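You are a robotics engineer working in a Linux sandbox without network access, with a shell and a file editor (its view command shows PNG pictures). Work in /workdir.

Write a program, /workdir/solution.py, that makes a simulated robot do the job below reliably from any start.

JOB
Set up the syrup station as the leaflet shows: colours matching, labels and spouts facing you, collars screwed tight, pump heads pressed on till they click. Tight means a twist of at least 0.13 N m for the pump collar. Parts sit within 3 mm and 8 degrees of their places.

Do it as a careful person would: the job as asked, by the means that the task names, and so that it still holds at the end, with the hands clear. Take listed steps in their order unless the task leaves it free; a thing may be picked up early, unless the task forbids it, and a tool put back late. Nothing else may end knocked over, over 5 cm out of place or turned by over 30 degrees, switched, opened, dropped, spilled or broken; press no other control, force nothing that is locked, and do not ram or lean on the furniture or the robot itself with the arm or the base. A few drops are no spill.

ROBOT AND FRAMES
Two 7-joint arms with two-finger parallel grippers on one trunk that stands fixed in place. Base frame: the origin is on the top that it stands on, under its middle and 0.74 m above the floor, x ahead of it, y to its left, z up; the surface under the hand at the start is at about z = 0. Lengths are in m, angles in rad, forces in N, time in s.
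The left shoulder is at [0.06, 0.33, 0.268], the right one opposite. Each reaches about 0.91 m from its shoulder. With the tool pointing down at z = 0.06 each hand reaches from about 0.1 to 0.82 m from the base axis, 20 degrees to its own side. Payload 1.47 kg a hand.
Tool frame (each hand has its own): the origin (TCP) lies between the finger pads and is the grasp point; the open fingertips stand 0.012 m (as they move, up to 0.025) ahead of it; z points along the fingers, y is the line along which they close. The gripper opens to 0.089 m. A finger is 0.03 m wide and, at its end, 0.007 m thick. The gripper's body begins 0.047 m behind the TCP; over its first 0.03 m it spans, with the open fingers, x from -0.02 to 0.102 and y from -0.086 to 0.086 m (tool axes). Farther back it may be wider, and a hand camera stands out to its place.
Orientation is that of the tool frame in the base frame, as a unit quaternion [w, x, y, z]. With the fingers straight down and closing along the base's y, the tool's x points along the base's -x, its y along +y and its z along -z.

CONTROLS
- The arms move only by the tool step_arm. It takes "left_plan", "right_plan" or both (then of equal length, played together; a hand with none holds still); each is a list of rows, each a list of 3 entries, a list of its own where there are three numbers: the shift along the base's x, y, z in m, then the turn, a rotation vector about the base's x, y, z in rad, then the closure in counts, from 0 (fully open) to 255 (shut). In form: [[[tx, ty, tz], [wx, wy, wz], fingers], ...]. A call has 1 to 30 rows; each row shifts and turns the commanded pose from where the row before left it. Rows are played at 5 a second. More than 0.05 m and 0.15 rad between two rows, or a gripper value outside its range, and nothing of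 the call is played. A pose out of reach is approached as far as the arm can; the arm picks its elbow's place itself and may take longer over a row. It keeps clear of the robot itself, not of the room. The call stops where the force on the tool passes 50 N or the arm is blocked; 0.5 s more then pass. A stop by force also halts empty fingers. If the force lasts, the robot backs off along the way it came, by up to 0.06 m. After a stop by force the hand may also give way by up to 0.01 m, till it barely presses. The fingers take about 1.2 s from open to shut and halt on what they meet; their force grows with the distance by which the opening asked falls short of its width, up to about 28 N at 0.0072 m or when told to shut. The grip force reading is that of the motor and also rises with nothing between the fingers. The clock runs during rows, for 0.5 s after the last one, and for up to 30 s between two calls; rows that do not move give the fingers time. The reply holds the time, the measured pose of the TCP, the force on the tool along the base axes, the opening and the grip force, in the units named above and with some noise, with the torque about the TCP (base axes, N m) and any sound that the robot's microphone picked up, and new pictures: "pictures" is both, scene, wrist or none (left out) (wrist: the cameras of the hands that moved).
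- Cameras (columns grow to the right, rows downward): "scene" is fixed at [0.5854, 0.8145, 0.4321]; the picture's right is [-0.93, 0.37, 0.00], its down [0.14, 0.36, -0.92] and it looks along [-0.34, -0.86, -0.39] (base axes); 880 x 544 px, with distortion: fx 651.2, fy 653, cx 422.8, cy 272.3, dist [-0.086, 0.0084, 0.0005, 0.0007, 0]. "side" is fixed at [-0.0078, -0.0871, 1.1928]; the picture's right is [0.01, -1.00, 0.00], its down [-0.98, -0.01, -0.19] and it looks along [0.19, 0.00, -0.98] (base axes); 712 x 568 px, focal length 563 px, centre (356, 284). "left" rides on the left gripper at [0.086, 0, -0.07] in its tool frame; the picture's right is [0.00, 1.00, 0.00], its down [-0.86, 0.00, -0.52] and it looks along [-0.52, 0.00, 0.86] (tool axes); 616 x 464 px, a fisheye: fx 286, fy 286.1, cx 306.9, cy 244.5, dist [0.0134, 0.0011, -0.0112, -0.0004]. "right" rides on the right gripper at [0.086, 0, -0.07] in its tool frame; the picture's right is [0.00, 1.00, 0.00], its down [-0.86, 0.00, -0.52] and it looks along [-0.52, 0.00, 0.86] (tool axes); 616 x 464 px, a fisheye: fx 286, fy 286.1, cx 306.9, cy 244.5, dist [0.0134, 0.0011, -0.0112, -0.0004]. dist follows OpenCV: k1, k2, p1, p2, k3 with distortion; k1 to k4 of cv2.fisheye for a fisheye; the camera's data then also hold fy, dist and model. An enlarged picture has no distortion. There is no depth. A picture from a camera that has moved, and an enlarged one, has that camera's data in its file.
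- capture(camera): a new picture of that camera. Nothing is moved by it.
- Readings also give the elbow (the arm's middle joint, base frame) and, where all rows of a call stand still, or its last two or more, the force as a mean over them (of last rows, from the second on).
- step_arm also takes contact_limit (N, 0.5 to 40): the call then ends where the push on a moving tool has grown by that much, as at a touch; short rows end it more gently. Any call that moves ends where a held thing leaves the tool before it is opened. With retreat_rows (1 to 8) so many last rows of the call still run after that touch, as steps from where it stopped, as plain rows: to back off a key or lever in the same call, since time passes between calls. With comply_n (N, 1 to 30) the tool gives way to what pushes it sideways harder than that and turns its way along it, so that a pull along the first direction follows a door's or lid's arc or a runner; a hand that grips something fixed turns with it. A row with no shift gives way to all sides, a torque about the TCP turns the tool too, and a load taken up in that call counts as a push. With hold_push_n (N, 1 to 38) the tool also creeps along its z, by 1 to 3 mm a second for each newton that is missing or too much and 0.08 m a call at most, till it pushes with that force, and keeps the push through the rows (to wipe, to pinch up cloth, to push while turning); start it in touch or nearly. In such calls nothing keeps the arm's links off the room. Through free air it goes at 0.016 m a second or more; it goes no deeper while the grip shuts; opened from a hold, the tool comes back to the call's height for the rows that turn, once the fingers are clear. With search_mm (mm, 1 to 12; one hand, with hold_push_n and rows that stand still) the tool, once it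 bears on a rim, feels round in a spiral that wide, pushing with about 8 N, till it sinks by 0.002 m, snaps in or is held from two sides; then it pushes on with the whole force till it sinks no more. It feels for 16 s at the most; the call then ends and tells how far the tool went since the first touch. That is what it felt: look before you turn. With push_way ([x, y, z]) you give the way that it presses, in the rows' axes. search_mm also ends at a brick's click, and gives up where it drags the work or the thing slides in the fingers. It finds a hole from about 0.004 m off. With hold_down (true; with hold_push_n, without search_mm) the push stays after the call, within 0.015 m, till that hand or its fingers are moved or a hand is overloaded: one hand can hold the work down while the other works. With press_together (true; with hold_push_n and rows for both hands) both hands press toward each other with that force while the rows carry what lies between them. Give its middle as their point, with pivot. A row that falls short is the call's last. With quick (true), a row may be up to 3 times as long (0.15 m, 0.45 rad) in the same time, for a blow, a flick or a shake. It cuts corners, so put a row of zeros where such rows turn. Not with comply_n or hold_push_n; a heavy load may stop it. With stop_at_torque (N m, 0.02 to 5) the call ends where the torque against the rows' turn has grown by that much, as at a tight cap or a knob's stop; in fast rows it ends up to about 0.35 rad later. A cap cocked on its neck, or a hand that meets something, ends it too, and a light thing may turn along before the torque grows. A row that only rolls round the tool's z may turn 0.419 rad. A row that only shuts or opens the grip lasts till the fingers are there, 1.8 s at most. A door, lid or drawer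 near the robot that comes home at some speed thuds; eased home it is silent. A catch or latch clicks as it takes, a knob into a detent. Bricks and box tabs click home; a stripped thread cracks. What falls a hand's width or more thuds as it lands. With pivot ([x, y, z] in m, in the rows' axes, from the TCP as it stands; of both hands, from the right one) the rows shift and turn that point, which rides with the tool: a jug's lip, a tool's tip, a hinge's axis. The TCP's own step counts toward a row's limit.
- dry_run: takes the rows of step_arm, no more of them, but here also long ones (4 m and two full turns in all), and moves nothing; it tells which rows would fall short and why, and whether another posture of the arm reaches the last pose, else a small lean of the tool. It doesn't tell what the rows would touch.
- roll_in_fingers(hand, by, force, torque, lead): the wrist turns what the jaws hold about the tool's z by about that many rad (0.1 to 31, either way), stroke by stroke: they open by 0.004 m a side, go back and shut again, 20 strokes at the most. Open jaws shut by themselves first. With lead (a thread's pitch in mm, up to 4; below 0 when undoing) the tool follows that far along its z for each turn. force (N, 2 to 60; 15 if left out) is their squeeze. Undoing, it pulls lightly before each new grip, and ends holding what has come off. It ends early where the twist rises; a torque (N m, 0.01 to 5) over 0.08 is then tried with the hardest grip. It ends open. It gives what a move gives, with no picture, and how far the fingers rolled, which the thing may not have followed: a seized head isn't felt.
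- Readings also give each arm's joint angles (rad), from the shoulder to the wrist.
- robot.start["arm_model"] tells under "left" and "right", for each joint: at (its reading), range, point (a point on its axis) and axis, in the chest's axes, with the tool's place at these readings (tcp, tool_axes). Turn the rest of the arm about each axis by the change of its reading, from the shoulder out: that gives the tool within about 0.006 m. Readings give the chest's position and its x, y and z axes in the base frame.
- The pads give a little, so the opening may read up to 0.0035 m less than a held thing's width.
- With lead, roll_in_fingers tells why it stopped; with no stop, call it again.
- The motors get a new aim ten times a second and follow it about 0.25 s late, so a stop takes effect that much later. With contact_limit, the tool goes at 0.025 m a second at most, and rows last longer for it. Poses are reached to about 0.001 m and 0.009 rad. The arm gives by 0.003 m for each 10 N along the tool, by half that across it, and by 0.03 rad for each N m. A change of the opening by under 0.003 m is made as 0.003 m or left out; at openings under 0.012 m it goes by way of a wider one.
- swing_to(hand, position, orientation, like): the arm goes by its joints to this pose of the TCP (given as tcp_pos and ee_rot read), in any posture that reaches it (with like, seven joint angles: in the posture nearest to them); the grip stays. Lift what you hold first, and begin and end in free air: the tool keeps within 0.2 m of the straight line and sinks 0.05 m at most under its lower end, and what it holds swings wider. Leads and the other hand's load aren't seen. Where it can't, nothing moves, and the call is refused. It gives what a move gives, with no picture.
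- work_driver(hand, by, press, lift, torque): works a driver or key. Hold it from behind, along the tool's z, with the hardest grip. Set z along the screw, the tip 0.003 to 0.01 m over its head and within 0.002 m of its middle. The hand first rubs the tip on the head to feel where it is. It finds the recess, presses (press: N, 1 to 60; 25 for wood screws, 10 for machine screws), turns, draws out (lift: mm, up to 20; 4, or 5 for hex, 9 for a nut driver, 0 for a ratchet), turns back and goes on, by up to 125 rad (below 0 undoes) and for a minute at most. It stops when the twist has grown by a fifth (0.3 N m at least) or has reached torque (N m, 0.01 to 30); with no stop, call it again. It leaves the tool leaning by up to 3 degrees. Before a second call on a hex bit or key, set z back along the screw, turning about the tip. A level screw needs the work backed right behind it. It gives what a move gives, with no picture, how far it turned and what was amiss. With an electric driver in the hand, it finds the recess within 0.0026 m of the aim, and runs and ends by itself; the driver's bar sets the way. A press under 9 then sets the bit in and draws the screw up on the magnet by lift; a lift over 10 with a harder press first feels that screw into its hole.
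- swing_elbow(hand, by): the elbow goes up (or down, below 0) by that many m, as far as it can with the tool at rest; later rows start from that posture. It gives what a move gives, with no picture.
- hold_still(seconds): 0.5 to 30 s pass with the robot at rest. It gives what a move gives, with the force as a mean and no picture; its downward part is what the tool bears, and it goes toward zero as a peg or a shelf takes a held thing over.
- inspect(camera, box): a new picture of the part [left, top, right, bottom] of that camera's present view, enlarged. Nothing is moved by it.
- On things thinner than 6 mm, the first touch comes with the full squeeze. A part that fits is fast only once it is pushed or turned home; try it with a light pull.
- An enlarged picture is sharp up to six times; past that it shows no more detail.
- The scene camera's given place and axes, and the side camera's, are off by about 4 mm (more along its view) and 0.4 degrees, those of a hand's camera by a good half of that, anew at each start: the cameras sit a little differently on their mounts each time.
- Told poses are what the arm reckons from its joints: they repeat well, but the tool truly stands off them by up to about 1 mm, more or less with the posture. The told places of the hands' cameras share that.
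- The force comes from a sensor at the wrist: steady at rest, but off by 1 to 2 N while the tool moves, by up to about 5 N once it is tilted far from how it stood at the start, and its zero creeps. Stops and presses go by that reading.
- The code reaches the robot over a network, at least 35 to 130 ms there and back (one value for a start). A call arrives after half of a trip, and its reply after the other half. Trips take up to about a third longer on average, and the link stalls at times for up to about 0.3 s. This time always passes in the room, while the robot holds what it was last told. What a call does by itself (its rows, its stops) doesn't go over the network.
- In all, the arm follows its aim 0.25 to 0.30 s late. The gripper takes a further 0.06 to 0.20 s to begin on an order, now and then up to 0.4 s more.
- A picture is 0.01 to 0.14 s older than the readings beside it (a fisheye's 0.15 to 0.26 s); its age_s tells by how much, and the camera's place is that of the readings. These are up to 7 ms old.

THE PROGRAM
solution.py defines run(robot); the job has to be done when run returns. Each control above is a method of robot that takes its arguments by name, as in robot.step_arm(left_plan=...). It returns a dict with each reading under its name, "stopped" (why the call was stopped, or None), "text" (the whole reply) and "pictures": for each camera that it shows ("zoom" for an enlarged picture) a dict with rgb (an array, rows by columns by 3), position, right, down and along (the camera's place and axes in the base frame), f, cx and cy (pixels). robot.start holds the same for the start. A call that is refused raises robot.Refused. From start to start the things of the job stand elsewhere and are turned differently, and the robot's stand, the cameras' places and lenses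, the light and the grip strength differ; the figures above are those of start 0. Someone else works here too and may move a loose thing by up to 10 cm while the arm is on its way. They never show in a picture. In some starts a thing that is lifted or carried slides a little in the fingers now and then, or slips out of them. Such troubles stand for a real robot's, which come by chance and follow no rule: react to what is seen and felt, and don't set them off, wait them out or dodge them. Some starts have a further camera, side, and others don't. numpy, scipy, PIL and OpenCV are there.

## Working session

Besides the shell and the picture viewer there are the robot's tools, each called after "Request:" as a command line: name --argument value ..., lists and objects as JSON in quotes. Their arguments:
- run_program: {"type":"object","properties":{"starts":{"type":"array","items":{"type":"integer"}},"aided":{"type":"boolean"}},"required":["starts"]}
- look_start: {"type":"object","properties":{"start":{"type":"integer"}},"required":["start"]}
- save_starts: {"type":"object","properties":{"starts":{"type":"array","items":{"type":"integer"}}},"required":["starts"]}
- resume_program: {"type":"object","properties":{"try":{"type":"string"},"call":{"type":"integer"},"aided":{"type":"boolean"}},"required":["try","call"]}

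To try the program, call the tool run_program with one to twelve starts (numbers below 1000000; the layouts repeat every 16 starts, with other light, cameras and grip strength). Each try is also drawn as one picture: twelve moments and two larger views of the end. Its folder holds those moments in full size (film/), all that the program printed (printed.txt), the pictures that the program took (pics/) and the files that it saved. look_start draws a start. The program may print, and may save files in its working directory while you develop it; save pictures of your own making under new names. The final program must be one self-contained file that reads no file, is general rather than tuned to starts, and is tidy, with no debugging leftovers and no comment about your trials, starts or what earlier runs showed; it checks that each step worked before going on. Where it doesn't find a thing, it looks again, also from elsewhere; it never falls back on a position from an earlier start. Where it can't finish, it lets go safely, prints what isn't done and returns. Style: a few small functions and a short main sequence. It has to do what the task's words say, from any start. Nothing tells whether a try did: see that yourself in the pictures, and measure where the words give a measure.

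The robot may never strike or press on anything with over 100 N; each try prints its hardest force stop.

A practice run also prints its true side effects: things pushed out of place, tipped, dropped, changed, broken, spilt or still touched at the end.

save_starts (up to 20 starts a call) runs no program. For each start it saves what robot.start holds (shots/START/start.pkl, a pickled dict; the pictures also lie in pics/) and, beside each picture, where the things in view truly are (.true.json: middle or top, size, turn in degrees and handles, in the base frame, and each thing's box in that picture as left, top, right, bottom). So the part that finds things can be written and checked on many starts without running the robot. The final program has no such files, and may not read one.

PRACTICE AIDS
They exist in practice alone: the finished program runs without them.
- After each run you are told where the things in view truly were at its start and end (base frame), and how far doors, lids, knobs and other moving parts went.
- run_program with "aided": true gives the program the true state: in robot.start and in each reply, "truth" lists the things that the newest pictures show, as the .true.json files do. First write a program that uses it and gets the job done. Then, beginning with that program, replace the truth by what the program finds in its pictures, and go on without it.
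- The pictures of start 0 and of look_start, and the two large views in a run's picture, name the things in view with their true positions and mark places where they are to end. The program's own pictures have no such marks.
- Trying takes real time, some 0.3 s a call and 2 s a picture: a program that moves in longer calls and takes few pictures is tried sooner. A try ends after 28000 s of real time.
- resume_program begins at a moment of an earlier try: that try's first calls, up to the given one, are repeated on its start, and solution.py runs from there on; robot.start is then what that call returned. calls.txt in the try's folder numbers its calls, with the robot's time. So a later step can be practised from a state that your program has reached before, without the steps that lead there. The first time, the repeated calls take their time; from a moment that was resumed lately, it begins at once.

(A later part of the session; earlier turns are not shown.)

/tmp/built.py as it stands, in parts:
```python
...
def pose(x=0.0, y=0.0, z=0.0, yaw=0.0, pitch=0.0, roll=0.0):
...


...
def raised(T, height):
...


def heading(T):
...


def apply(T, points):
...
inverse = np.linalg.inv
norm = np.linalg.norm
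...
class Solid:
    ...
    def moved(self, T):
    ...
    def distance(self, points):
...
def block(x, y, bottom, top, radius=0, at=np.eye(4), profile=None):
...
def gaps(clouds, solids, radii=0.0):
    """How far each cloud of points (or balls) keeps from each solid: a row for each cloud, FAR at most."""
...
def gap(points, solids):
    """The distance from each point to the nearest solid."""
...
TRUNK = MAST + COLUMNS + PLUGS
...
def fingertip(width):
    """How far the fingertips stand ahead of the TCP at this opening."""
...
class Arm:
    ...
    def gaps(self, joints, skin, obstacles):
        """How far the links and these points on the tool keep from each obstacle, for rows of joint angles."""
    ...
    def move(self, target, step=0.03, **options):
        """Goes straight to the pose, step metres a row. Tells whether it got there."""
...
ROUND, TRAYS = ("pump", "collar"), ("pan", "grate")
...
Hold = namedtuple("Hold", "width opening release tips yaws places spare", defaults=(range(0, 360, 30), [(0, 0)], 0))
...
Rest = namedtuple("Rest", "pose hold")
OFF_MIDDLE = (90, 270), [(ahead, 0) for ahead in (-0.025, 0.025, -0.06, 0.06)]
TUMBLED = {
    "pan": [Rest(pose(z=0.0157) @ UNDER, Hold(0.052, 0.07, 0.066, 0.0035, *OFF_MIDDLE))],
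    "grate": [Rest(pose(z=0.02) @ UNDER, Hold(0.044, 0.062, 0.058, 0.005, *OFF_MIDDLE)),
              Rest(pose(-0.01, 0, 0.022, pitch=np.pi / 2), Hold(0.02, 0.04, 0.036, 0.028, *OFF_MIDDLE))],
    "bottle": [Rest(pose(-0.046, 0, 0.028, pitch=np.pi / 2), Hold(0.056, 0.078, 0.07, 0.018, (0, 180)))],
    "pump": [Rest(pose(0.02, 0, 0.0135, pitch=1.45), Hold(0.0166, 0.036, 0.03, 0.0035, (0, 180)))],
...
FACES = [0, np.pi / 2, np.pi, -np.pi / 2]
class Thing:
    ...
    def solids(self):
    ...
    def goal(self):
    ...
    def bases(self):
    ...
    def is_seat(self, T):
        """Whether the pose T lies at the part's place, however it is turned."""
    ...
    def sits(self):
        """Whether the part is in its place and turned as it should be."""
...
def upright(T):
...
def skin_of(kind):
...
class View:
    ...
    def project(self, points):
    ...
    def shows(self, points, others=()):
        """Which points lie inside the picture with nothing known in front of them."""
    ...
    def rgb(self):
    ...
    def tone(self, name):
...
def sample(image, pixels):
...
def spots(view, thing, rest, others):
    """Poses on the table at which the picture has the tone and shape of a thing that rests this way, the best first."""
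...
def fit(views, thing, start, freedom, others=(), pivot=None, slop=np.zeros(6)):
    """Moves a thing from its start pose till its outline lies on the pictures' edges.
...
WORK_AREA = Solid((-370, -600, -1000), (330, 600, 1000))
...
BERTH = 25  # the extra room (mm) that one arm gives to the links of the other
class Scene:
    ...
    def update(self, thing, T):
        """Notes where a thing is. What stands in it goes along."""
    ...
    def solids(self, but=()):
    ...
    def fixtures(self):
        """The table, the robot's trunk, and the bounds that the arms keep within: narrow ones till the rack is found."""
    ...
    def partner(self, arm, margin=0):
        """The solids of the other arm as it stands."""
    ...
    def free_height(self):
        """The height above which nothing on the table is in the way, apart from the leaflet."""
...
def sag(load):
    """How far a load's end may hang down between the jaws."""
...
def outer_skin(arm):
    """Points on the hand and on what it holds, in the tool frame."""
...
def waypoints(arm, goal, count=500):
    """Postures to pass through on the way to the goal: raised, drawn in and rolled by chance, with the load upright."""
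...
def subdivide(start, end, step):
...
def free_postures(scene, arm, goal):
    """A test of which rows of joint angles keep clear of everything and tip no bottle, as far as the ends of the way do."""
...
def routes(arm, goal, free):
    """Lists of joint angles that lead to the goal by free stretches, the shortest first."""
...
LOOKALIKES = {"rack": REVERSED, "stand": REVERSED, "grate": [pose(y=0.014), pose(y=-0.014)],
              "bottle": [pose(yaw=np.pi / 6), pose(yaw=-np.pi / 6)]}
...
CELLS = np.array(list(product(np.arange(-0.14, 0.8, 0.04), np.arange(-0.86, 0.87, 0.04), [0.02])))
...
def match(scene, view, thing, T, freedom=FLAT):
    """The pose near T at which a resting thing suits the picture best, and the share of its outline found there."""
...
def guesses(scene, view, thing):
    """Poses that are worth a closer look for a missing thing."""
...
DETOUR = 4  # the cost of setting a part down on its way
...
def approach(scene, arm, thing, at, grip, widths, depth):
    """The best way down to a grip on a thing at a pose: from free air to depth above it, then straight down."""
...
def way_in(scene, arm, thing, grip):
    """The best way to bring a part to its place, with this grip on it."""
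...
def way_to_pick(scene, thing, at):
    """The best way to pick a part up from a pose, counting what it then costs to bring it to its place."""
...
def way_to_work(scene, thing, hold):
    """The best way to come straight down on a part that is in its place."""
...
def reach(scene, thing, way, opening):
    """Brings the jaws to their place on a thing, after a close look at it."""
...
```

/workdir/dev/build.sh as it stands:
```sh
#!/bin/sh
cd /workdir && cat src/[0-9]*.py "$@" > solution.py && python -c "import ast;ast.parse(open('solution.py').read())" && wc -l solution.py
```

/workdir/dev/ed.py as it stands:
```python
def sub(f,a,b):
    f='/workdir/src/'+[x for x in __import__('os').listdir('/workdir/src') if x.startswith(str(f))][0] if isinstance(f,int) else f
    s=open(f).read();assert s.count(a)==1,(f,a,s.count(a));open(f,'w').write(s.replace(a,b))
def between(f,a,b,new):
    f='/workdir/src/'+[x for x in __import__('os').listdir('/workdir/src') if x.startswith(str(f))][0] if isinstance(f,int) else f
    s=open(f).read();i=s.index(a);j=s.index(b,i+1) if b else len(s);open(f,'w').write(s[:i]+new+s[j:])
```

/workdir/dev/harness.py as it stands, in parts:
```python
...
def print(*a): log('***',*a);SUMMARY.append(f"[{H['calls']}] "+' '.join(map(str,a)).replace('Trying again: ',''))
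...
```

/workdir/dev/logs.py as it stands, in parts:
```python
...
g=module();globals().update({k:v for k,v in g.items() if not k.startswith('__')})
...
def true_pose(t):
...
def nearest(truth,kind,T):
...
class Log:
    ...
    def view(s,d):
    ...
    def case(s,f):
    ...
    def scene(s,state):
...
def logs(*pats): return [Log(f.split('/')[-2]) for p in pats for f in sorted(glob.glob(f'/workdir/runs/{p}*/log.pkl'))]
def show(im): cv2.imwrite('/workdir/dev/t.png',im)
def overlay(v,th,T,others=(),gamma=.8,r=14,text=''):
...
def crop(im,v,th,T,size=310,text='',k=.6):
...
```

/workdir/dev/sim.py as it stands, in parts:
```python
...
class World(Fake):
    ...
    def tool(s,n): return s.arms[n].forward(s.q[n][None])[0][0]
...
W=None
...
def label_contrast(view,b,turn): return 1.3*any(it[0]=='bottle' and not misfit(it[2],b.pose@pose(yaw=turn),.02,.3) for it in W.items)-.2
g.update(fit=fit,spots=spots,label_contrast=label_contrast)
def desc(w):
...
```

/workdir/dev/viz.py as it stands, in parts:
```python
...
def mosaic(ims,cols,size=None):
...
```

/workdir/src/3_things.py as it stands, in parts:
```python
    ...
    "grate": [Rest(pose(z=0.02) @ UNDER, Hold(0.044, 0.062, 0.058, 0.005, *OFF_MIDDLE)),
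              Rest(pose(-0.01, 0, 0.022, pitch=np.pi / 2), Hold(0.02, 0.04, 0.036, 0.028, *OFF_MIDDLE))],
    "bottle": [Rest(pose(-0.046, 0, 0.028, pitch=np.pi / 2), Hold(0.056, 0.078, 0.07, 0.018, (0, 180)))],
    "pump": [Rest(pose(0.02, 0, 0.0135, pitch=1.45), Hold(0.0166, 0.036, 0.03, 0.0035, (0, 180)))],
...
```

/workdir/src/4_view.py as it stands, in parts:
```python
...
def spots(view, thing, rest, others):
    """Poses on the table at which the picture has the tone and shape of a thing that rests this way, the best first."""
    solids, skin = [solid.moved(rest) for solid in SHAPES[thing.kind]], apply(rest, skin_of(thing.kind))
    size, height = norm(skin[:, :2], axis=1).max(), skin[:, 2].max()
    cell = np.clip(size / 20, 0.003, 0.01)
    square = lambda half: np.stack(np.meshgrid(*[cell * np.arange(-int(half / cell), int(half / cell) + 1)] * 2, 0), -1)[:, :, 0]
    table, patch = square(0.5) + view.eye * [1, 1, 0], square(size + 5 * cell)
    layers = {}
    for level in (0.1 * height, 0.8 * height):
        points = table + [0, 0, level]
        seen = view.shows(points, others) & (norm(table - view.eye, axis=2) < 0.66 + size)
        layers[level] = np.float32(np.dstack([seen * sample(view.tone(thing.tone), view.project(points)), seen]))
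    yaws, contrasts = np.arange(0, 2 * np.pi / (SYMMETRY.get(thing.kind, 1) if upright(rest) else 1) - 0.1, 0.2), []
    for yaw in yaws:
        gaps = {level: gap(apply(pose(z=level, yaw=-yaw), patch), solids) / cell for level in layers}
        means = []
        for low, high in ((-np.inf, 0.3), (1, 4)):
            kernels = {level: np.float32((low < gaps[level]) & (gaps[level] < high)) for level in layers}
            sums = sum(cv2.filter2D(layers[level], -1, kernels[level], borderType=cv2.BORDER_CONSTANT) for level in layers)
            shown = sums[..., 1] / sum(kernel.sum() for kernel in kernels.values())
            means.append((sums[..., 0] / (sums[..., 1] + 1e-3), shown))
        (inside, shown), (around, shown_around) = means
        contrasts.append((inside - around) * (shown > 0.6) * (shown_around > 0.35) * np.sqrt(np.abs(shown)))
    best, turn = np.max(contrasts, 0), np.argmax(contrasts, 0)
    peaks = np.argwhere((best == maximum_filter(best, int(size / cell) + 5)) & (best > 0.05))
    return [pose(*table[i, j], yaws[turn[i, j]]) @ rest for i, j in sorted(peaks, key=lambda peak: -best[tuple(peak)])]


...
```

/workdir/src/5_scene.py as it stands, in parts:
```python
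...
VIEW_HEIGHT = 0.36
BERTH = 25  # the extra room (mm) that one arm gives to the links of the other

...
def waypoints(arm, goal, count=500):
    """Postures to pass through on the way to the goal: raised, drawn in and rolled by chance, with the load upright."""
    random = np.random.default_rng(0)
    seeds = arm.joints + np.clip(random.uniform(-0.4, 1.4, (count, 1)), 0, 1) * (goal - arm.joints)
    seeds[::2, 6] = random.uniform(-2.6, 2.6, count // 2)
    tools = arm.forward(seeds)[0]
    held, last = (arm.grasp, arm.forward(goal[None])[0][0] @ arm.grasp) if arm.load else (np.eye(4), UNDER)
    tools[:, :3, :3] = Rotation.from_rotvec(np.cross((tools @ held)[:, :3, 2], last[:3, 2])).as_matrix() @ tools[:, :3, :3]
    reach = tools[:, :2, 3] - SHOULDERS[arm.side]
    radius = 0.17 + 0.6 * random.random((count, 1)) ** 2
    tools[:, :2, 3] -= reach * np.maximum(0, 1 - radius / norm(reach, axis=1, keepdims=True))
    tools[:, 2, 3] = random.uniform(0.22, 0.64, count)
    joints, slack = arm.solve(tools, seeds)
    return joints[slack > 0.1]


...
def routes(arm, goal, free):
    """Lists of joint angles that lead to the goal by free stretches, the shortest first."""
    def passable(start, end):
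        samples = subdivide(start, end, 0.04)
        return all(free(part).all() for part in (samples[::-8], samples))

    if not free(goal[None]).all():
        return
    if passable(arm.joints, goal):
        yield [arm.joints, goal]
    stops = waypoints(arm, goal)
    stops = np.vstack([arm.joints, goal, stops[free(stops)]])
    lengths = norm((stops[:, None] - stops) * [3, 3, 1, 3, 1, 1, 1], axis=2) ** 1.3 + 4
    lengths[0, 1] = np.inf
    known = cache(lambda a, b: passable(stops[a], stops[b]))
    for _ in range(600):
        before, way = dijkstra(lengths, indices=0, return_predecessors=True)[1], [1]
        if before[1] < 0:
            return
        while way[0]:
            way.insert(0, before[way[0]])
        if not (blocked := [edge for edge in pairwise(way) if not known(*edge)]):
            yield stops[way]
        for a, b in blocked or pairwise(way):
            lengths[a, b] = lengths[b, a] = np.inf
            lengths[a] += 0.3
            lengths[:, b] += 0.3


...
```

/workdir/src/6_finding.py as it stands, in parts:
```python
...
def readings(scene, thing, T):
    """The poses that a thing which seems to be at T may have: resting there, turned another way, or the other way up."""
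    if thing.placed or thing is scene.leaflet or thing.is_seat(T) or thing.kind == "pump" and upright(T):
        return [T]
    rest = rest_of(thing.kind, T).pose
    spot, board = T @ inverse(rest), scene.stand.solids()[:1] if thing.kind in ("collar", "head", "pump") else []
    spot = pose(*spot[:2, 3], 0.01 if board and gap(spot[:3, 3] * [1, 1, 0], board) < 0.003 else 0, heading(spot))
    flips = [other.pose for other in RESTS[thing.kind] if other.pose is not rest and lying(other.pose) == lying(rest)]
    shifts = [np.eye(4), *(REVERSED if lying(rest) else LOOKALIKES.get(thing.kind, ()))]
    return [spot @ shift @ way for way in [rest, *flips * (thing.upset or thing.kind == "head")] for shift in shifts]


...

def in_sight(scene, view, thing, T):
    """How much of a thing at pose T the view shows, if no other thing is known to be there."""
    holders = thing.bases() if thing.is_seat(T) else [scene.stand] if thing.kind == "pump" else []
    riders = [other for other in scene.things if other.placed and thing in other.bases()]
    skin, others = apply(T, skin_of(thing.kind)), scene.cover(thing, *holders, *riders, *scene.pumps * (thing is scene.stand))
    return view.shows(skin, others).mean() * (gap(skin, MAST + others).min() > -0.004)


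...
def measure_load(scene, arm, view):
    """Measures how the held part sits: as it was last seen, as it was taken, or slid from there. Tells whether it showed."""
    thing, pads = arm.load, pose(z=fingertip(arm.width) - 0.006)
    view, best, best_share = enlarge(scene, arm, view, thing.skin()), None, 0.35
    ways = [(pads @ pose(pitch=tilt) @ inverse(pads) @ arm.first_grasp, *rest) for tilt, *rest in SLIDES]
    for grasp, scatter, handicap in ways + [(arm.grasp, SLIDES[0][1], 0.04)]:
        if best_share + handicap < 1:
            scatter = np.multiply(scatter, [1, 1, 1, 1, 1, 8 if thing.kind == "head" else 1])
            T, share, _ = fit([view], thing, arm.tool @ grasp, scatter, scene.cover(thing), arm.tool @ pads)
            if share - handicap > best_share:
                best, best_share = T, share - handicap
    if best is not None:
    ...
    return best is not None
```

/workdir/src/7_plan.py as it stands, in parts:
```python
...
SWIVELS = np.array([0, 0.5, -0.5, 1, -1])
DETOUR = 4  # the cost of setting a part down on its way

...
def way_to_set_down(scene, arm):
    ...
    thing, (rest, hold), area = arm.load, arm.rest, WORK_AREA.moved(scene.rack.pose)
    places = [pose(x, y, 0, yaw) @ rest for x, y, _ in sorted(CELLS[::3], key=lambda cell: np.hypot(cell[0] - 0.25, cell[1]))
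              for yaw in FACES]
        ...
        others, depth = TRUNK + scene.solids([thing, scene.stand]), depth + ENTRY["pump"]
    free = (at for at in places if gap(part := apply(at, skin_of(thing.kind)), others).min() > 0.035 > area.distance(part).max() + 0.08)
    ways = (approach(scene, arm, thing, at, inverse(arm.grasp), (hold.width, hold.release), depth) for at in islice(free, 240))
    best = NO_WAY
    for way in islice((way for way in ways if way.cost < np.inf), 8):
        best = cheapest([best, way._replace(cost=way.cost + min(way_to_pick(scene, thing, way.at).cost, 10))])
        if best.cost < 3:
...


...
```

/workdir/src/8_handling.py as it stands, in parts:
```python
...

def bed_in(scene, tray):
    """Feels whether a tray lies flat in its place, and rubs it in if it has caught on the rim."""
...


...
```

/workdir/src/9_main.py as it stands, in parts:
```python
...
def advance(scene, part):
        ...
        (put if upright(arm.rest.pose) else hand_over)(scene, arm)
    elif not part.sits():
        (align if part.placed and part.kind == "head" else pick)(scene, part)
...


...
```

```bash
. /workdir/dev/env; cd /workdir; for s in 15 13; do grep "locate . \(pan\|grate\)\|\*\*\*" runs/028_start$s/log.txt | sed -e 's/  */ /g' | cut -c1-130 | head -14; echo; done; cd dev; cat > /tmp/t.py <<'E'
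from logs import *
ims=[]
for run,kind,calls in(('028_start15','pan',(0,500)),('028_start15','grate',(0,500)),('028_start13','grate',(196,196)),('028_start11','pan',(183,183)),('028_start11','pan',(194,194)),('028_start13','grate',(279,279))):
    L=Log(run);fs=[f for f in L.fits if calls[0]<=f['call']<=calls[1] and 'locate' in f['who'] and f['kind']==kind and f['result'][1]>.6]
    f=max([f for f in fs if f['call']==fs[0]['call']],key=lambda f:f['result'][1]);vs,th,oth=L.case(f);T=f['result'][0]
    print(run,f['call'],[(int(g['result'][0][2,2]>0),round(g['result'][1],2)) for g in L.fits if g['call']==f['call'] and 'locate' in g['who']])
    ims.append(crop(overlay(vs[0],th,T,oth,gamma=.6),vs[0],th,T,size=440,text='%s %s %d %.2f up%d'%(run,kind,f['call'],f['result'][1],T[2,2]>0)))
show(mosaic(ims,3))
E
python /tmp/t.py
```

```text
[47 59s] look_for locate l grate ok 0.65 at [204.3 464.4 0. ] moved [ -0. -13.1 0. ] err [-73.7 -12.6 0. ] -3.7deg !!
[48 59s] look_for locate l pan NO 0.58 at [256.3 482.3 0. ] moved [-23.5 -0.8 0. ] err [58.3 0.3 0. ] 0.4deg !!
[49 59s] look_for locate l pan NO 0.42 at [ 147.8 -153.4 0. ] moved [0.3 0. 0. ] err [ -50.2 -635.4 0. ] 0.1deg !!
[60 79s] scan locate l grate NO 0.47 at [202.5 483.2 0. ] moved [-1.8 18.9 0. ] err [-75.5 6.2 0. ] -3.7deg !!
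[61 79s] look_for locate l pan NO 0.52 at [275.4 478.6 0. ] moved [-0.2 4.4 0. ] err [77.4 -3.4 0. ] 4.4deg !!
[75 110s] look_for locate l pan NO 0.32 at [255.1 522.2 0. ] moved [-18.2 1.3 0. ] err [57.1 40.2 0. ] 0.5deg !!
[81 117s] look_for locate l pan NO 0.43 at [265.8 438.7 0. ] moved [ 0.1 -0. 0. ] err [ 67.8 -43.3 0. ] -0.1deg !!
[82 117s] look_for locate l pan NO 0.42 at [ 151.9 -109. 0. ] moved [0.5 0. 0. ] err [ -46.1 -591. 0. ] 0.1deg !!
[87 124s] look_for locate l pan NO 0.40 at [ 144.1 -150.1 0. ] moved [-0.3 -0. 0. ] err [ -53.9 -632.1 0. ] 0.1deg !!
[92 131s] scan locate l grate NO 0.50 at [202.5 479.8 0. ] moved [-1.8 15.5 0. ] err [-75.5 2.8 0. ] -3.7deg !!
[93 131s] look_for locate l pan NO 0.46 at [275.9 475.6 0. ] moved [-7.3 0.2 0. ] err [77.9 -6.4 0. ] 4.5deg !!
[98 141s] look_for locate l pan NO 0.39 at [ 149.8 -152.8 0. ] moved [0.2 0. 0. ] err [ -48.2 -634.8 0. ] 0.0deg !!
[107 158s] look_for locate r pan NO 0.40 at [ 146.5 -147.2 0. ] moved [-0.1 -5.1 0. ] err [ -51.5 -629.2 0. ] -0.0deg !!
[111 164s] scan locate r grate NO 0.61 at [201.9 480.3 0. ] moved [-2.5 16. 0. ] err [-76.1 3.3 0. ] -3.7deg !!

[47 58s] look_for locate l grate NO 0.56 at [203.2 566.9 0. ] moved [-0.5 6.8 0. ] err [-73.8 -3.1 0. ] 1.7deg !!
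[48 58s] look_for locate l pan ok 0.81 at [200.1 567.6 0. ] moved [0.5 1.7 0. ] err [0.1 1.6 0. ] -0.3deg 
[68 91s] look_for locate l grate NO 0.23 at [215.5 569.8 0. ] moved [ 6.9 -1.5 0. ] err [-61.5 -0.2 0. ] 3.0deg !!
[74 101s] look_for locate l grate NO 0.53 at [202.1 569.8 0. ] moved [-0.7 6.8 0. ] err [-74.9 -0.2 0. ] 1.9deg !!
[79 108s] look_for locate l grate NO 0.49 at [209.4 563. 0. ] moved [ 2.3 -1.8 0. ] err [-67.6 -7. 0. ] 1.7deg !!
[89 125s] look_for locate l grate NO 0.32 at [189.6 564.5 0. ] moved [-1.9 0.2 0. ] err [-87.4 -5.5 0. ] 1.8deg !!
[102 151s] look_for locate l grate NO 0.45 at [202.9 570.1 0. ] moved [-0.1 -0.6 0. ] err [-74.1 0.1 0. ] 1.8deg !!
[111 169s] look_for locate l grate NO 0.31 at [204.4 566.8 0. ] moved [-0.1 1.5 0. ] err [-72.6 -3.2 0. ] 2.3deg !!
[113 175s] *** Looking again for: grate
[118 176s] look_for locate l grate ok 1.00 at [278.3 571.1 20. ] moved [ 1.7 11.4 -0. ] err [ 1.3 1.1 20. ] 0.4deg !!
[134 203s] reach locate l pan ok 0.85 at [200.6 564.4 0. ] moved [ 0.5 -3.2 0. ] err [ 0.6 -1.6 0. ] -0.4deg 
[196 312s] reach locate l grate ok 0.89 at [278. 569.4 20. ] moved [-0.3 -1.7 0. ] err [ 1. -0.6 20. ] 0.3deg !!
[253 420s] *** Trying again: the grate does not lie flat
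[262 425s] look_for locate r grate NO 0.40 at [268.9 243.7 24.5] moved [-1.5 -0.5 0. ] err [ 1.9 -4.3 10.5] -0.4deg tilt 163 !!

028_start15 246 [(1, np.float64(0.99)), (0, np.float64(1.0))]
028_start15 47 [(1, np.float64(0.65)), (1, np.float64(0.65)), (1, np.float64(0.65))]
028_start13 196 [(0, np.float64(0.89)), (0, np.float64(0.82)), (0, np.float64(0.87)), (1, np.float64(0.67)), (1, np.float64(0.63)), (1, np.float64(0.67))]
028_start11 183 [(1, np.float64(0.98)), (0, np.float64(0.98))]
028_start11 194 [(0, np.float64(0.82)), (1, np.float64(0.81))]
028_start13 279 [(1, np.float64(0.48)), (1, np.float64(0.38)), (1, np.float64(0.36)), (0, np.float64(0.46)), (0, np.float64(0.45)), (0, np.float64(0.67))]
```

View /workdir/dev/t.png

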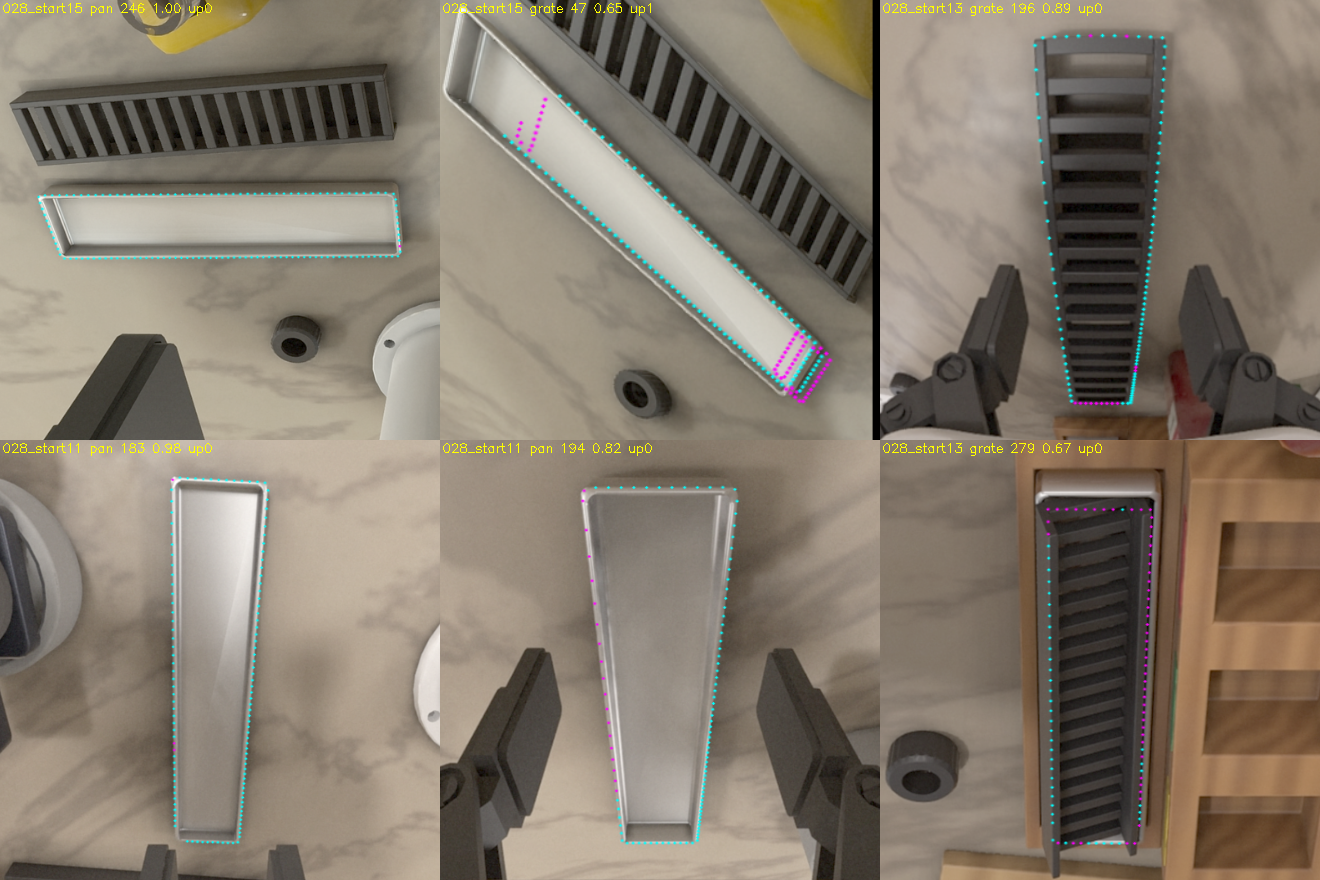

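```bash
. /workdir/dev/env; cd /workdir/dev; cat > /tmp/t.py <<'E'
from logs import *
R={'pan':[],'grate':[]}
strip=np.array(list(product(np.linspace(-.016,.016,5),np.linspace(-.1,.1,41),[.015])));ring=np.array(list(product((-.05,-.04,.04,.05),np.linspace(-.12,.12,21),[0])))
for L in logs('028','024'):
    r={'pan':[],'grate':[]}
    for e in L.events[:45]:
        ts=[(k,U) for t in e['truth'] for k,U in [true_pose(t)] if k in R and t['centre'][2]<.012 and t['tilt']==0]
        if not ts: continue
        v=L.view(e['view']);lum=v.rgb.mean(2).astype(np.float32)
        for k,U in ts:
            P=apply(U,strip);s=v.shows(P)
            if s.mean()>.6 and norm(U[:3,3]-v.eye)<.7:
                a=sample(lum,v.project(P[s])[None])[0];b=sample(lum,v.project(apply(U,ring))[None])[0]
                r[k].append((np.median(a)/np.median(b),np.median(a)/np.median(lum)))
    for k in R: R[k]+=r[k]
    print(L.run,*[f"{k} n{len(r[k])} ring {np.min(r[k],0)[0]:.2f}-{np.max(r[k],0)[0]:.2f} all {np.min(r[k],0)[1]:.2f}-{np.max(r[k],0)[1]:.2f} |" for k in R if r[k]])
E
python /tmp/t.py
```

```text
028_start0 pan n6 ring 1.37-1.95 all 1.32-2.10 | grate n12 ring 0.15-0.46 all 0.16-0.61 |
028_start10 pan n7 ring 1.19-2.16 all 1.34-2.14 | grate n12 ring 0.22-0.38 all 0.15-0.38 |
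028_start11 pan n22 ring 1.00-2.05 all 0.89-2.43 | grate n17 ring 0.28-0.42 all 0.25-0.45 |
028_start13 pan n12 ring 1.08-2.14 all 0.76-2.54 | grate n15 ring 0.24-0.59 all 0.15-0.66 |
028_start15 pan n28 ring 1.13-2.78 all 0.92-2.88 | grate n27 ring 0.31-0.57 all 0.24-0.57 |
028_start5 pan n6 ring 1.02-1.51 all 1.15-1.82 | grate n11 ring 0.17-0.48 all 0.19-0.51 |
028_start8 pan n3 ring 1.01-1.55 all 1.00-1.84 | grate n18 ring 0.16-1.20 all 0.15-1.59 |
028_start9 pan n6 ring 1.19-1.45 all 1.13-1.79 | grate n10 ring 0.15-0.34 all 0.13-0.39 |
024_start0 pan n7 ring 1.27-1.95 all 1.22-2.09 | grate n10 ring 0.30-0.48 all 0.35-0.64 |
024_start1 pan n10 ring 1.10-1.83 all 0.78-2.16 | grate n13 ring 0.28-0.68 all 0.28-0.69 |
024_start2 pan n4 ring 1.69-1.90 all 1.78-2.37 | grate n12 ring 0.31-0.51 all 0.33-0.66 |
024_start3 pan n8 ring 1.42-1.92 all 1.61-2.22 | grate n12 ring 0.22-0.48 all 0.22-0.64 |
024_start5 pan n9 ring 1.01-1.77 all 1.16-2.32 | grate n10 ring 0.14-0.47 all 0.16-0.50 |
024_start6 pan n6 ring 1.36-2.25 all 1.55-2.49 | grate n11 ring 0.18-0.49 all 0.12-0.66 |
024_start7 pan n8 ring 1.06-1.93 all 0.92-2.13 | grate n13 ring 0.20-0.44 all 0.22-0.44 |
024_start8 pan n2 ring 0.99-1.40 all 1.00-1.44 | grate n16 ring 0.22-1.14 all 0.20-1.60 |
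```

```bash
. /workdir/dev/env; cd /workdir; cat > /tmp/e.py <<'E'
from ed import *
sub(4,'maximum_filter(best, int(size / cell) + 5)','maximum_filter(best, int(min(size, 0.035) / cell) + 5)')
sub(6,'''def in_sight(''','''def is_dark(view, T):
    """Whether a tray at pose T is darker than what lies beside it, as the grate is and the pan is not."""
    darkness = sample(view.tone("dark"), view.project(apply(T, STRIPS)))
    return np.median(darkness[:4]) > np.median(darkness[4:]) + 0.2


def in_sight(''')
sub(6,'''    holders = thing.bases() if''','''    if thing.kind in TRAYS and is_dark(view, T) != (thing.kind == "grate"):
        return 0
    holders = thing.bases() if''')
sub(6,'CELLS = ','STRIPS = np.array([[(x, y, 0.01) for y in np.linspace(-0.1, 0.1, 41)] for x in (-0.012, -0.004, 0.004, 0.012, -0.05, -0.04, 0.04, 0.05)])\nCELLS = ')
# trays: no flips by sight, no lying grate
sub(3,''',
              Rest(pose(-0.01, 0, 0.022, pitch=np.pi / 2), Hold(0.02, 0.04, 0.036, 0.028, *OFF_MIDDLE))],''','],')
sub(6,'''    return [spot @ shift @ way for way in [rest, *flips * (thing.upset or thing.kind == "head")] for shift in shifts]''',
'''    unsure = thing.kind == "head" or thing.upset and thing.kind not in TRAYS
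    return [spot @ shift @ way for way in [rest, *flips * unsure] for shift in shifts]''')
sub(6,'''    for grasp, scatter, handicap in ways + [''','''    for grasp, scatter, handicap in ways[:None if thing.kind in TRAYS else 3] + [''')
sub(8,'''def bed_in(''','''def feel_over(scene, tray):
    """Feels which way up a tray has fallen: when it is upright, a pan's middle is low and a grate's high."""
    tray.upset, way = False, way_to_work(scene, tray, Hold(0, 0, 0, 0.03 if upright(tray.pose) else -0.01))
    reach(scene, tray, way, 0)
    way.arm.move(raised(way.arm.aim, -0.021), 0.001, contact_limit=4)
    high = way.arm.tool[2, 3] - fingertip(0) > 0.012
    if upright(tray.pose) != (high == (tray.kind == "grate")):
        tray.pose = tray.pose @ TUMBLED[tray.kind][0].pose


def bed_in(''')
sub(9,'''    elif not part.sits():''','''    elif part.kind in TRAYS and part.upset and not part.is_seat(part.pose):
        feel_over(scene, part)
    elif not part.sits():''')
E
python /tmp/e.py; dev/build.sh; cd dev; cat > t_trays.py <<'E'
from logs import *
import time
for L in logs(*sys.argv[1:]):
    S=L.scene(L.states[min(L.states)]);r={'pan':[0,0,0],'grate':[0,0,0]}
    for t in S.things[1:]: t.found=False;t.pose=None
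    for e in [e for e in L.events if e['who']=='survey'][1:9]:
        v=L.view(e['view'])
        for th in S.things[6:8]:
            U=[U for t in e['truth'] for k,U in [true_pose(t)] if k==th.kind]
            if U and U[0][2,3]>.005: continue
            ms=sorted([match(S,v,th,g_) for g_ in guesses(S,v,th)],key=lambda x:-x[1])[:4];ms=[m for m in ms if m[1]>.55 and in_sight(S,v,th,m[0])>.6]
            vis=bool(U) and v.shows(apply(U[0],skin_of(th.kind))).mean()>.8 and norm(U[0][:3,3]-v.eye)<.66
            good=bool(ms) and bool(U) and norm((ms[0][0]-U[0])[:2,3])<.02
            r[th.kind][0]+=good;r[th.kind][1]+=vis and not good;r[th.kind][2]+=bool(ms) and not good
            if ms and not good: print('   false',th.kind,e['call'],'%.2f'%ms[0][1],ms[0][0][:2,3]*1e3)
    print(L.run,'good/missed/false',{k:[int(x) for x in v] for k,v in r.items()},flush=True)
E
timeout 550 python t_trays.py 028_start1 028_start0 028_start5
```

```text
1660 solution.py
028_start10 good/missed/false {'pan': [1, 0, 0], 'grate': [2, 0, 0]}
   false pan 79 0.64 [ 422.8 -293.7]
028_start11 good/missed/false {'pan': [5, 0, 1], 'grate': [3, 0, 0]}
028_start13 good/missed/false {'pan': [5, 0, 0], 'grate': [4, 1, 0]}
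028_start15 good/missed/false {'pan': [3, 1, 0], 'grate': [0, 3, 0]}
028_start0 good/missed/false {'pan': [3, 0, 0], 'grate': [1, 2, 0]}
028_start5 good/missed/false {'pan': [1, 0, 0], 'grate': [1, 0, 0]}
```

```bash
. /workdir/dev/env; cd /workdir/dev; cat > /tmp/t.py <<'E'
from logs import *
ims=[]
for L in logs('028_start15','028_start0','028_start13'):
    S=L.scene(L.states[min(L.states)]);th=S.things[6]
    for t in S.things[1:]: t.found=False;t.pose=None
    for e in [e for e in L.events if e['who']=='survey'][1:9]:
        v=L.view(e['view']);U=[U for t in e['truth'] for k,U in [true_pose(t)] if k==th.kind]
        if not(U and U[0][2,3]<.005 and v.shows(apply(U[0],skin_of(th.kind))).mean()>.8 and norm(U[0][:3,3]-v.eye)<.66): continue
        out=[]
        for tone in('cool','dark'):
            th.tone=tone;gs=spots(v,th,np.eye(4),[]);th.tone='cool';d=[norm((g_-U[0])[:2,3]) for g_ in gs];i=int(np.argmin(d));T,s=match(S,v,th,gs[i])
            out.append(f'{tone} rank {i} d {d[i]*1e3:.0f} -> {s:.2f} d {norm((T-U[0])[:2,3])*1e3:.0f}')
        print(L.run,e['call'],*out,'dist %.2f'%norm(U[0][:3,3]-v.eye),'true %.2f'%match(S,v,th,U[0])[1])
E
python /tmp/t.py
```

```text
028_start15 58 cool rank 13 d 2 -> 0.82 d 2 dark rank 0 d 4 -> 0.82 d 2 dist 0.45 true 0.82
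028_start15 73 cool rank 27 d 15 -> 0.74 d 2 dark rank 1 d 5 -> 0.72 d 2 dist 0.43 true 0.72
028_start15 91 cool rank 12 d 3 -> 0.84 d 2 dark rank 1 d 3 -> 0.84 d 2 dist 0.43 true 0.84
028_start0 53 cool rank 2 d 3 -> 0.52 d 1 dark rank 2 d 9 -> 0.48 d 1 dist 0.47 true 0.50
028_start0 68 cool rank 4 d 2 -> 0.61 d 3 dark rank 0 d 2 -> 0.61 d 3 dist 0.48 true 0.62
028_start0 74 cool rank 6 d 14 -> 0.68 d 2 dark rank 0 d 5 -> 0.68 d 2 dist 0.55 true 0.68
028_start13 44 cool rank 22 d 15 -> 0.64 d 2 dark rank 0 d 3 -> 0.61 d 2 dist 0.56 true 0.63
028_start13 65 cool rank 2 d 15 -> 0.71 d 1 dark rank 0 d 7 -> 0.70 d 1 dist 0.54 true 0.70
028_start13 73 cool rank 3 d 3 -> 0.80 d 2 dark rank 0 d 3 -> 0.80 d 2 dist 0.46 true 0.80
028_start13 78 cool rank 4 d 11 -> 0.64 d 2 dark rank 2 d 9 -> 0.64 d 2 dist 0.49 true 0.64
028_start13 88 cool rank 5 d 10 -> 0.77 d 3 dark rank 0 d 2 -> 0.77 d 3 dist 0.55 true 0.77
```

```bash
. /workdir/dev/env; cd /workdir/dev; cat > /tmp/t.py <<'E'
from logs import *
import collections
D=collections.defaultdict(list)
for L in logs('028','024_start[1236]'):
    seen=set()
    for f in L.fits:
        who='load' if 'measure_load' in f['who'] else 'locate' if 'locate' in f['who'] else None
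        if f['kind']!='grate' or not who or (f['call'],who) in seen: continue
        seen.add((f['call'],who));d,U,t=nearest(f['truth'],'grate',f['start'])
        if d>.02 or t['tilt']>10 or f['start'][2,2]<.9: continue
        vs,th,oth=L.case(f);row=[]
        for tone in('cool','dark'):
            th.tone=tone;rs=[fit(vs,th,f['start']@s,f['freedom'],oth,f['pivot'])[:2] for s in [np.eye(4)]+LOOKALIKES['grate']*(who=='locate')];T,s=max(rs,key=lambda r:r[1])
            e=inverse(U)@T;row+=[s,abs(e[0,3])*1e3,abs(e[1,3])*1e3]
        D[who].append(row)
for k,v in D.items():
    v=np.array(v);print(k,len(v));np.set_printoptions(precision=2)
    for p in(0,10,50,90,100): print(p,np.percentile(v,p,axis=0))
E
timeout 550 python /tmp/t.py
```

```text
locate 20
0 [0.62 0.01 0.04 0.35 0.13 0.24]
10 [0.66 0.02 0.21 0.41 0.17 4.21]
50 [0.81 0.55 0.55 0.61 1.54 5.33]
90 [ 0.92  1.14  2.56  0.74  9.27 18.25]
100 [ 0.97  1.82 14.75  0.76 15.29 35.29]
load 23
0 [0.59 0.04 0.03 0.46 0.07 0.04]
10 [0.72 0.09 0.04 0.57 0.25 0.11]
50 [0.84 0.33 0.29 0.76 0.55 0.38]
90 [0.89 1.1  0.98 0.84 2.19 1.52]
100 [0.97 1.31 1.71 0.88 3.02 2.54]
```

```bash
. /workdir/dev/env; cd /workdir; cat > /tmp/e.py <<'E'
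from ed import *
sub(4,'''    layers = {}
''','''    layers, tone = {}, view.tone("dark" if thing.kind == "grate" else thing.tone)
''')
sub(4,'seen * sample(view.tone(thing.tone), view.project(points))','seen * sample(tone, view.project(points))')
E
python /tmp/e.py; dev/build.sh; cd dev; cat > /tmp/t.py <<'E'
from logs import *
np.set_printoptions(precision=2)
L=Log('028_start11');S=L.scene(L.states[115]);a=S.arms[0];th=a.load
w=way_in(S,a,th,inverse(a.grasp));print(a.joints,'->',w.joints,'tool',a.tool[:3,3],w.hover[:3,3],'other',S.arms[1].joints)
free=free_postures(S,a,w.joints);st=waypoints(a,w.joints);ok=free(st);print(len(st),ok.sum(),free(w.joints[None]),free(a.joints[None]))
pas=lambda s,e:free(subdivide(s,e,.04)).all()
print('from start',sum(pas(a.joints,s) for s in st[ok]),'to goal',sum(pas(s,w.joints) for s in st[ok]))
level=S.free_height()+sag(a.load)-.025;obs=[block(2000,2000,0,1000*level),*S.fixtures(),*S.solids([a.load]),*S.partner(a,BERTH)]
G=a.gaps(np.array([a.joints,w.joints]),outer_skin(a)[::3],obs);print([(i,(G[:,i]*1e3).round()) for i in np.flatnonzero(G.min(0)<.03)])
print(next(routes(a,w.joints,free),None))
print('rack',S.rack.pose[:3,3],'pan',th.pose[:3,3],np.degrees(heading(th.pose)),np.degrees(heading(w.at)))
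E
python /tmp/t.py
```

```text
1660 solution.py
[ 2.12 -1.1  -0.58  2.68 -0.51  1.5  -2.85] -> [ 1.77  0.19 -0.5   1.81  0.1   1.16  2.81] tool [0.12 0.11 0.24] [ 0.19 -0.17  0.24] other [-2.82  0.21 -0.09  0.74  0.03  2.21 -1.91]
259 200 [ True] [ True]
from start 160 to goal 11
[(np.int64(0), array([26., 25.])), (np.int64(13), array([18., 45.])), (np.int64(78), array([45., 29.]))]
None
rack [ 0.21 -0.25  0.  ] pan [0.15 0.03 0.21] -0.48606744605378815 -0.03155612867647148
```

```bash
. /workdir/dev/env; cd /workdir/dev; cat >> /tmp/t.py <<'E'
import time
P=st[ok];G_=[i for i,s in enumerate(P) if pas(s,w.joints)];A=[i for i,s in enumerate(P) if pas(a.joints,s)]
print([ (i,sum(pas(P[j],P[i]) for j in A)) for i in G_]);print(P[G_][:5])
t=time.time();r=next(routes(a,w.joints,free),None);print(time.time()-t)
for n in(1000,2000):
    g['waypoints']=lambda arm,goal,n=n:waypoints(arm,goal,n);t=time.time();r=next(routes(a,w.joints,free),None);print(n,None if r is None else len(r),time.time()-t)
E
python /tmp/t.py | tail -10
```

```text
rack [ 0.21 -0.25  0.  ] pan [0.15 0.03 0.21] -0.48606744605378815 -0.03155612867647148
[(22, np.int64(3)), (26, np.int64(1)), (30, np.int64(0)), (31, np.int64(3)), (33, np.int64(0)), (72, np.int64(3)), (98, np.int64(3)), (128, np.int64(1)), (163, np.int64(3)), (164, np.int64(3)), (199, np.int64(0))]
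[[ 1.74  0.2  -0.5   1.4   0.09  1.56  2.82]
 [ 1.77  0.17 -0.5   1.7   0.08  1.3   2.82]
 [ 1.77  0.17 -0.5   1.71  0.09  1.28  2.82]
 [ 1.76  0.13 -0.5   1.52  0.06  1.5   2.83]
 [ 1.77  0.19 -0.5   1.79  0.1   1.19  2.81]]
2.544536828994751
1000 3 3.503066062927246
2000 None 10.634967803955078
```

```bash
. /workdir/dev/env; cd /workdir; cat > /tmp/e.py <<'E'
from ed import *
sub(5,'''    random = np.random.default_rng(0)
    seeds = arm.joints + np.clip(random.uniform(-0.4, 1.4, (count, 1)), 0, 1) * (goal - arm.joints)
    seeds[::2, 6] = random.uniform(-2.6, 2.6, count // 2)
''','''    seeds = arm.joints + np.clip(CHANCE.uniform(-0.4, 1.4, (count, 1)), 0, 1) * (goal - arm.joints)
    seeds[:, 6] = CHANCE.choice([*np.linspace(-2.6, 2.6, 12), *[arm.joints[6], goal[6]] * 8], count)
''')
sub(5,'0.6 * random.random((count, 1)) ** 2','0.6 * CHANCE.random((count, 1)) ** 2')
sub(5,'= random.uniform(0.22, 0.64, count)','= CHANCE.uniform(0.22, 0.64, count)')
sub(5,'BERTH = 25 ','CHANCE = np.random.default_rng(0)\nBERTH = 25 ')
sub(5,'for _ in range(600):','for _ in range(1200):')
E
python /tmp/e.py; dev/build.sh; cd dev; cat > /tmp/t.py <<'E'
from logs import *
import time
L=Log('028_start11');S=L.scene(L.states[115]);a=S.arms[0];th=a.load
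w=way_in(S,a,th,inverse(a.grasp));free=free_postures(S,a,w.joints)
for n in range(8):
    t=time.time();r=next(routes(a,w.joints,free),None);print(None if r is None else len(r),'%.1f'%(time.time()-t),end=' | ')
E
python /tmp/t.py; cd ..; echo; dev/lg 028_start11 246 470 150| grep -v "SWING\|choose_view\|scan locate" | grep -v "look_for.*\(bottle\|collar\|head\)" | grep "go_over\|\*\*\*\|grip ->" | head -30
```

```text
1660 solution.py
4 2.0 | 4 2.2 | 3 1.8 | 4 2.0 | 4 2.2 | 3 1.6 | 3 1.6 | 3 2.0 | 
[246 413s] *** Trying again: the left hand was stopped on its way down
[246 413s] go_over pan r c4.3 pitch0 sw0.0 sh0 at [ -59.5 -723. 28.1]
[267 467s] go_over pan r c5.3 pitch0 sw0.0 sh0 at [ -58.3 -638.2 25.5]
[280 490s] grip -> width 52.0
[295 519s] *** Trying again: the left hand was stopped on its way down
[310 548s] *** Trying again: the left hand was stopped on its way down
[325 579s] *** Trying again: the left hand was stopped on its way down
[325 579s] go_over pan r c4.7 pitch0 sw0.0 sh0 at [ 71.4 -740.6 27.4]
[345 632s] go_over pan r c4.5 pitch0 sw0.0 sh0 at [ 118.7 -765.4 30.4]
[358 656s] grip -> width 2.9
[362 660s] go_over pan r c6.3 pitch0 sw0.0 sh0 at [ -85.9 -558.9 31.7]
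[373 710s] go_over pan r c6.0 pitch0 sw0.0 sh0 at [ -84.5 -522. 30.4]
[386 734s] grip -> width 2.9
[390 738s] go_over pan r c7.1 pitch1 sw0.0 sh0 at [ -36. -684.2 32.9]
[401 790s] go_over pan r c6.7 pitch0 sw0.0 sh0 at [ -84.5 -678. 30.4]
[414 812s] grip -> width 2.9
[418 816s] go_over pan r c7.0 pitch0 sw0.0 sh5 at [ 1.3 164.7 30.7]
[426 861s] *** Trying again: the right hand was stopped on its way down
[426 861s] *** The pan has slipped out of the jaws.
[432 867s] go_over pan r c6.7 pitch0 sw0.0 sh0 at [ 67.6 140.6 25.5]
[446 893s] grip -> width 52.0
[461 922s] *** Trying again: the left hand was stopped on its way down
[461 922s] *** Stopped: the pan won't go into its place
[461 922s] go_over pan r c8.7 pitch4 sw0.0 sh0 at [ 128.3 -739.3 29.7]
```

```bash
. /workdir/dev/env; cd /workdir/dev; cat > /tmp/t.py <<'E'
from logs import *
import time
L=Log('028_start11');S=L.scene(L.states[362]);arm=S.arms[1];thing=arm.load;hold=arm.rest.hold;area=WORK_AREA.moved(S.rack.pose);others=TRUNK+S.solids([thing])
for clear,cells,yaws in((.035,CELLS[::3],FACES),(.02,CELLS,FACES)):
    t=time.time();places=[pose(x,y,0,yaw) for x,y,_ in sorted(cells,key=lambda c:np.hypot(c[0]-.25,c[1])) for yaw in yaws]
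    free=[at for at in places if gap(part:=apply(at,skin_of('pan')),others).min()>clear and area.distance(part).max()<-.045];print(len(free),'%.1f s'%(time.time()-t));t=time.time()
    ways=[w for at in free[:400] if (w:=approach(S,arm,thing,at,inverse(arm.grasp),(hold.width,hold.release),.025)).cost<np.inf];print(len(ways),'%.1f s'%(time.time()-t));t=time.time()
    print(*[f'({w.at[0,3]:.2f},{w.at[1,3]:.2f},{np.degrees(heading(w.at)):.0f}) {w.cost:.1f}+{way_to_pick(S,thing,w.at).cost:.1f}' for w in ways[:14]],'%.1f s'%(time.time()-t))
print([(str(t)[:8],(t.pose[:2,3]*100).round().astype(int).tolist()) for t in S.things if t.kind!='pump'])
E
python /tmp/t.py
```

```text
Traceback (most recent call last):
  File "/tmp/t.py", line 3, in <module>
    L=Log('028_start11');S=L.scene(L.states[362]);arm=S.arms[1];thing=arm.load;hold=arm.rest.hold;area=WORK_AREA.moved(S.rack.pose);others=TRUNK+S.solids([thing])
                                   ~~~~~~~~^^^^^
KeyError: 362
```

```bash
. /workdir/dev/env; cd /workdir/dev; sed -i 's/L.states\[362\]/L.states[max(k for k in L.states if k<=362)]/' /tmp/t.py; python /tmp/t.py
```

```text
10 4.1 s
8 0.2 s
(0.06,0.18,90) 0.1+4.3 (0.02,0.14,90) 0.3+3.8 (0.02,0.14,-90) 0.4+3.8 (-0.06,-0.54,0) 0.9+5.1 (-0.06,-0.66,0) 0.0+4.2 (-0.06,-0.66,180) 1.1+4.2 (0.10,-0.74,90) 0.1+4.3 (0.10,-0.74,-90) 0.1+4.3 18.7 s
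64 12.6 s
51 2.0 s
(0.18,0.10,0) 1.3+4.2 (0.18,0.10,180) 0.2+4.2 (0.14,0.06,180) 0.0+2.6 (0.14,0.10,0) 1.8+3.0 (0.14,0.10,180) 0.0+3.0 (0.18,0.14,0) 1.3+4.0 (0.18,0.14,180) 0.0+4.0 (0.10,0.06,180) 0.5+4.8 (0.14,0.14,0) 1.7+3.4 (0.14,0.14,180) 0.0+3.4 (0.10,0.10,180) 0.5+4.7 (0.18,0.18,0) 1.4+3.9 (0.18,0.18,180) 0.0+3.9 (0.10,0.14,90) 0.1+4.3 45.8 s
[('rack', [21, -25]), ('stand', [11, -54]), ('leaflet', [50, -26]), ('red bott', [2, -18]), ('green bo', [35, -3]), ('yellow b', [39, 18]), ('grate', [26, 7]), ('pan', [10, -74]), ('red head', [33, -69]), ('green he', [9, -44]), ('yellow h', [33, -35]), ('collar', [34, -46]), ('collar', [39, -57]), ('collar', [-8, -5])]
```

```bash
. /workdir/dev/env; cd /workdir; cat > /tmp/e.py <<'E'
from ed import *
sub(7,'DETOUR = 4 ','DETOUR = 6 ')
sub(7,'sorted(CELLS[::3], key','sorted(CELLS, key')
sub(7,'''    free = (at for at in places if gap(part := apply(at, skin_of(thing.kind)), others).min() > 0.035 > area.distance(part).max() + 0.08)
''','''    free = (at for at in places if area.distance(part := apply(at, skin_of(thing.kind))).max() < -0.045
            and gaps(part[None], others).min() > 0.025)
''')
sub(7,'if way.cost < np.inf), 8):','if way.cost < np.inf), 12):')
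sub(7,'way.at).cost, 10))])','way.at).cost, 2 * DETOUR))])')
E
python /tmp/e.py; dev/build.sh; cd dev; timeout 570 python sim.py 0 11 0 1 2 4 5 13 15 2>&1 | cut -c1-400
```

```text
1661 solution.py
11 cpu 105 calls 1217 sim 1474 | Looking again for: grate | pan: l c5.3 p0 sw0.5 sh5 [0.07 0.08] | green head: r c5.0 p32 sw0.0 sh0 [ 0.09 -0.45] | The syrup station is set up.
0 cpu 50 calls 1109 sim 1297 | The syrup station is set up.
1 cpu 75 calls 1106 sim 1197 | Looking again for: grate | The syrup station is set up.
2 cpu 78 calls 1184 sim 1378 | Looking again for: grate | The syrup station is set up.
4 cpu 51 calls 345 sim 499 | Looking again for: grate | Looking again for: grate | Looking again for: grate | Looking again for: grate | Stopped: not found: grate | Not done: pan, grate, red bottle, green bottle, yellow bottle, pump, pump, pump, collar, collar, collar, red head, green head, yellow head
5 cpu 41 calls 326 sim 443 | Looking again for: grate | Looking again for: grate | Looking again for: grate | Looking again for: grate | Stopped: not found: grate | Not done: pan, grate, red bottle, green bottle, yellow bottle, pump, pump, pump, collar, collar, collar, red head, green head, yellow head
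13 cpu 43 calls 303 sim 369 | Looking again for: grate | Looking again for: grate | Looking again for: grate | Looking again for: grate | Stopped: not found: grate | Not done: pan, grate, red bottle, green bottle, yellow bottle, pump, pump, pump, collar, collar, collar, red head, green head, yellow head
15 cpu 77 calls 1295 sim 1560 | Looking again for: grate | Looking again for: grate | The syrup station is set up.
```

```bash
. /workdir/dev/env; cd /workdir
python - <<'E'
from ed import *
sub('/workdir/dev/sim.py','g.update(fit=fit,','g.update(is_dark=lambda view,T:any(it[0]=="grate" and norm(it[2][:2,3]-T[:2,3])<.03 for it in W.items),fit=fit,')
E
cd dev; timeout 560 python sim.py 0 11 1 2 4 5 13 15 2>&1 | cut -c1-300
```

```text
11 cpu 92 calls 1095 sim 1282 | pan: l c5.5 p0 sw0.5 sh5 [0.07 0.08] | green head: r c5.0 p32 sw0.0 sh0 [ 0.09 -0.45] | The syrup station is set up.
1 cpu 72 calls 1015 sim 1089 | The syrup station is set up.
2 cpu 68 calls 1053 sim 1170 | The syrup station is set up.
4 cpu 96 calls 1106 sim 1294 | The syrup station is set up.
5 cpu 75 calls 1032 sim 1106 | The syrup station is set up.
13 cpu 53 calls 1090 sim 1249 | The syrup station is set up.
15 cpu 51 calls 1104 sim 1298 | The syrup station is set up.
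```

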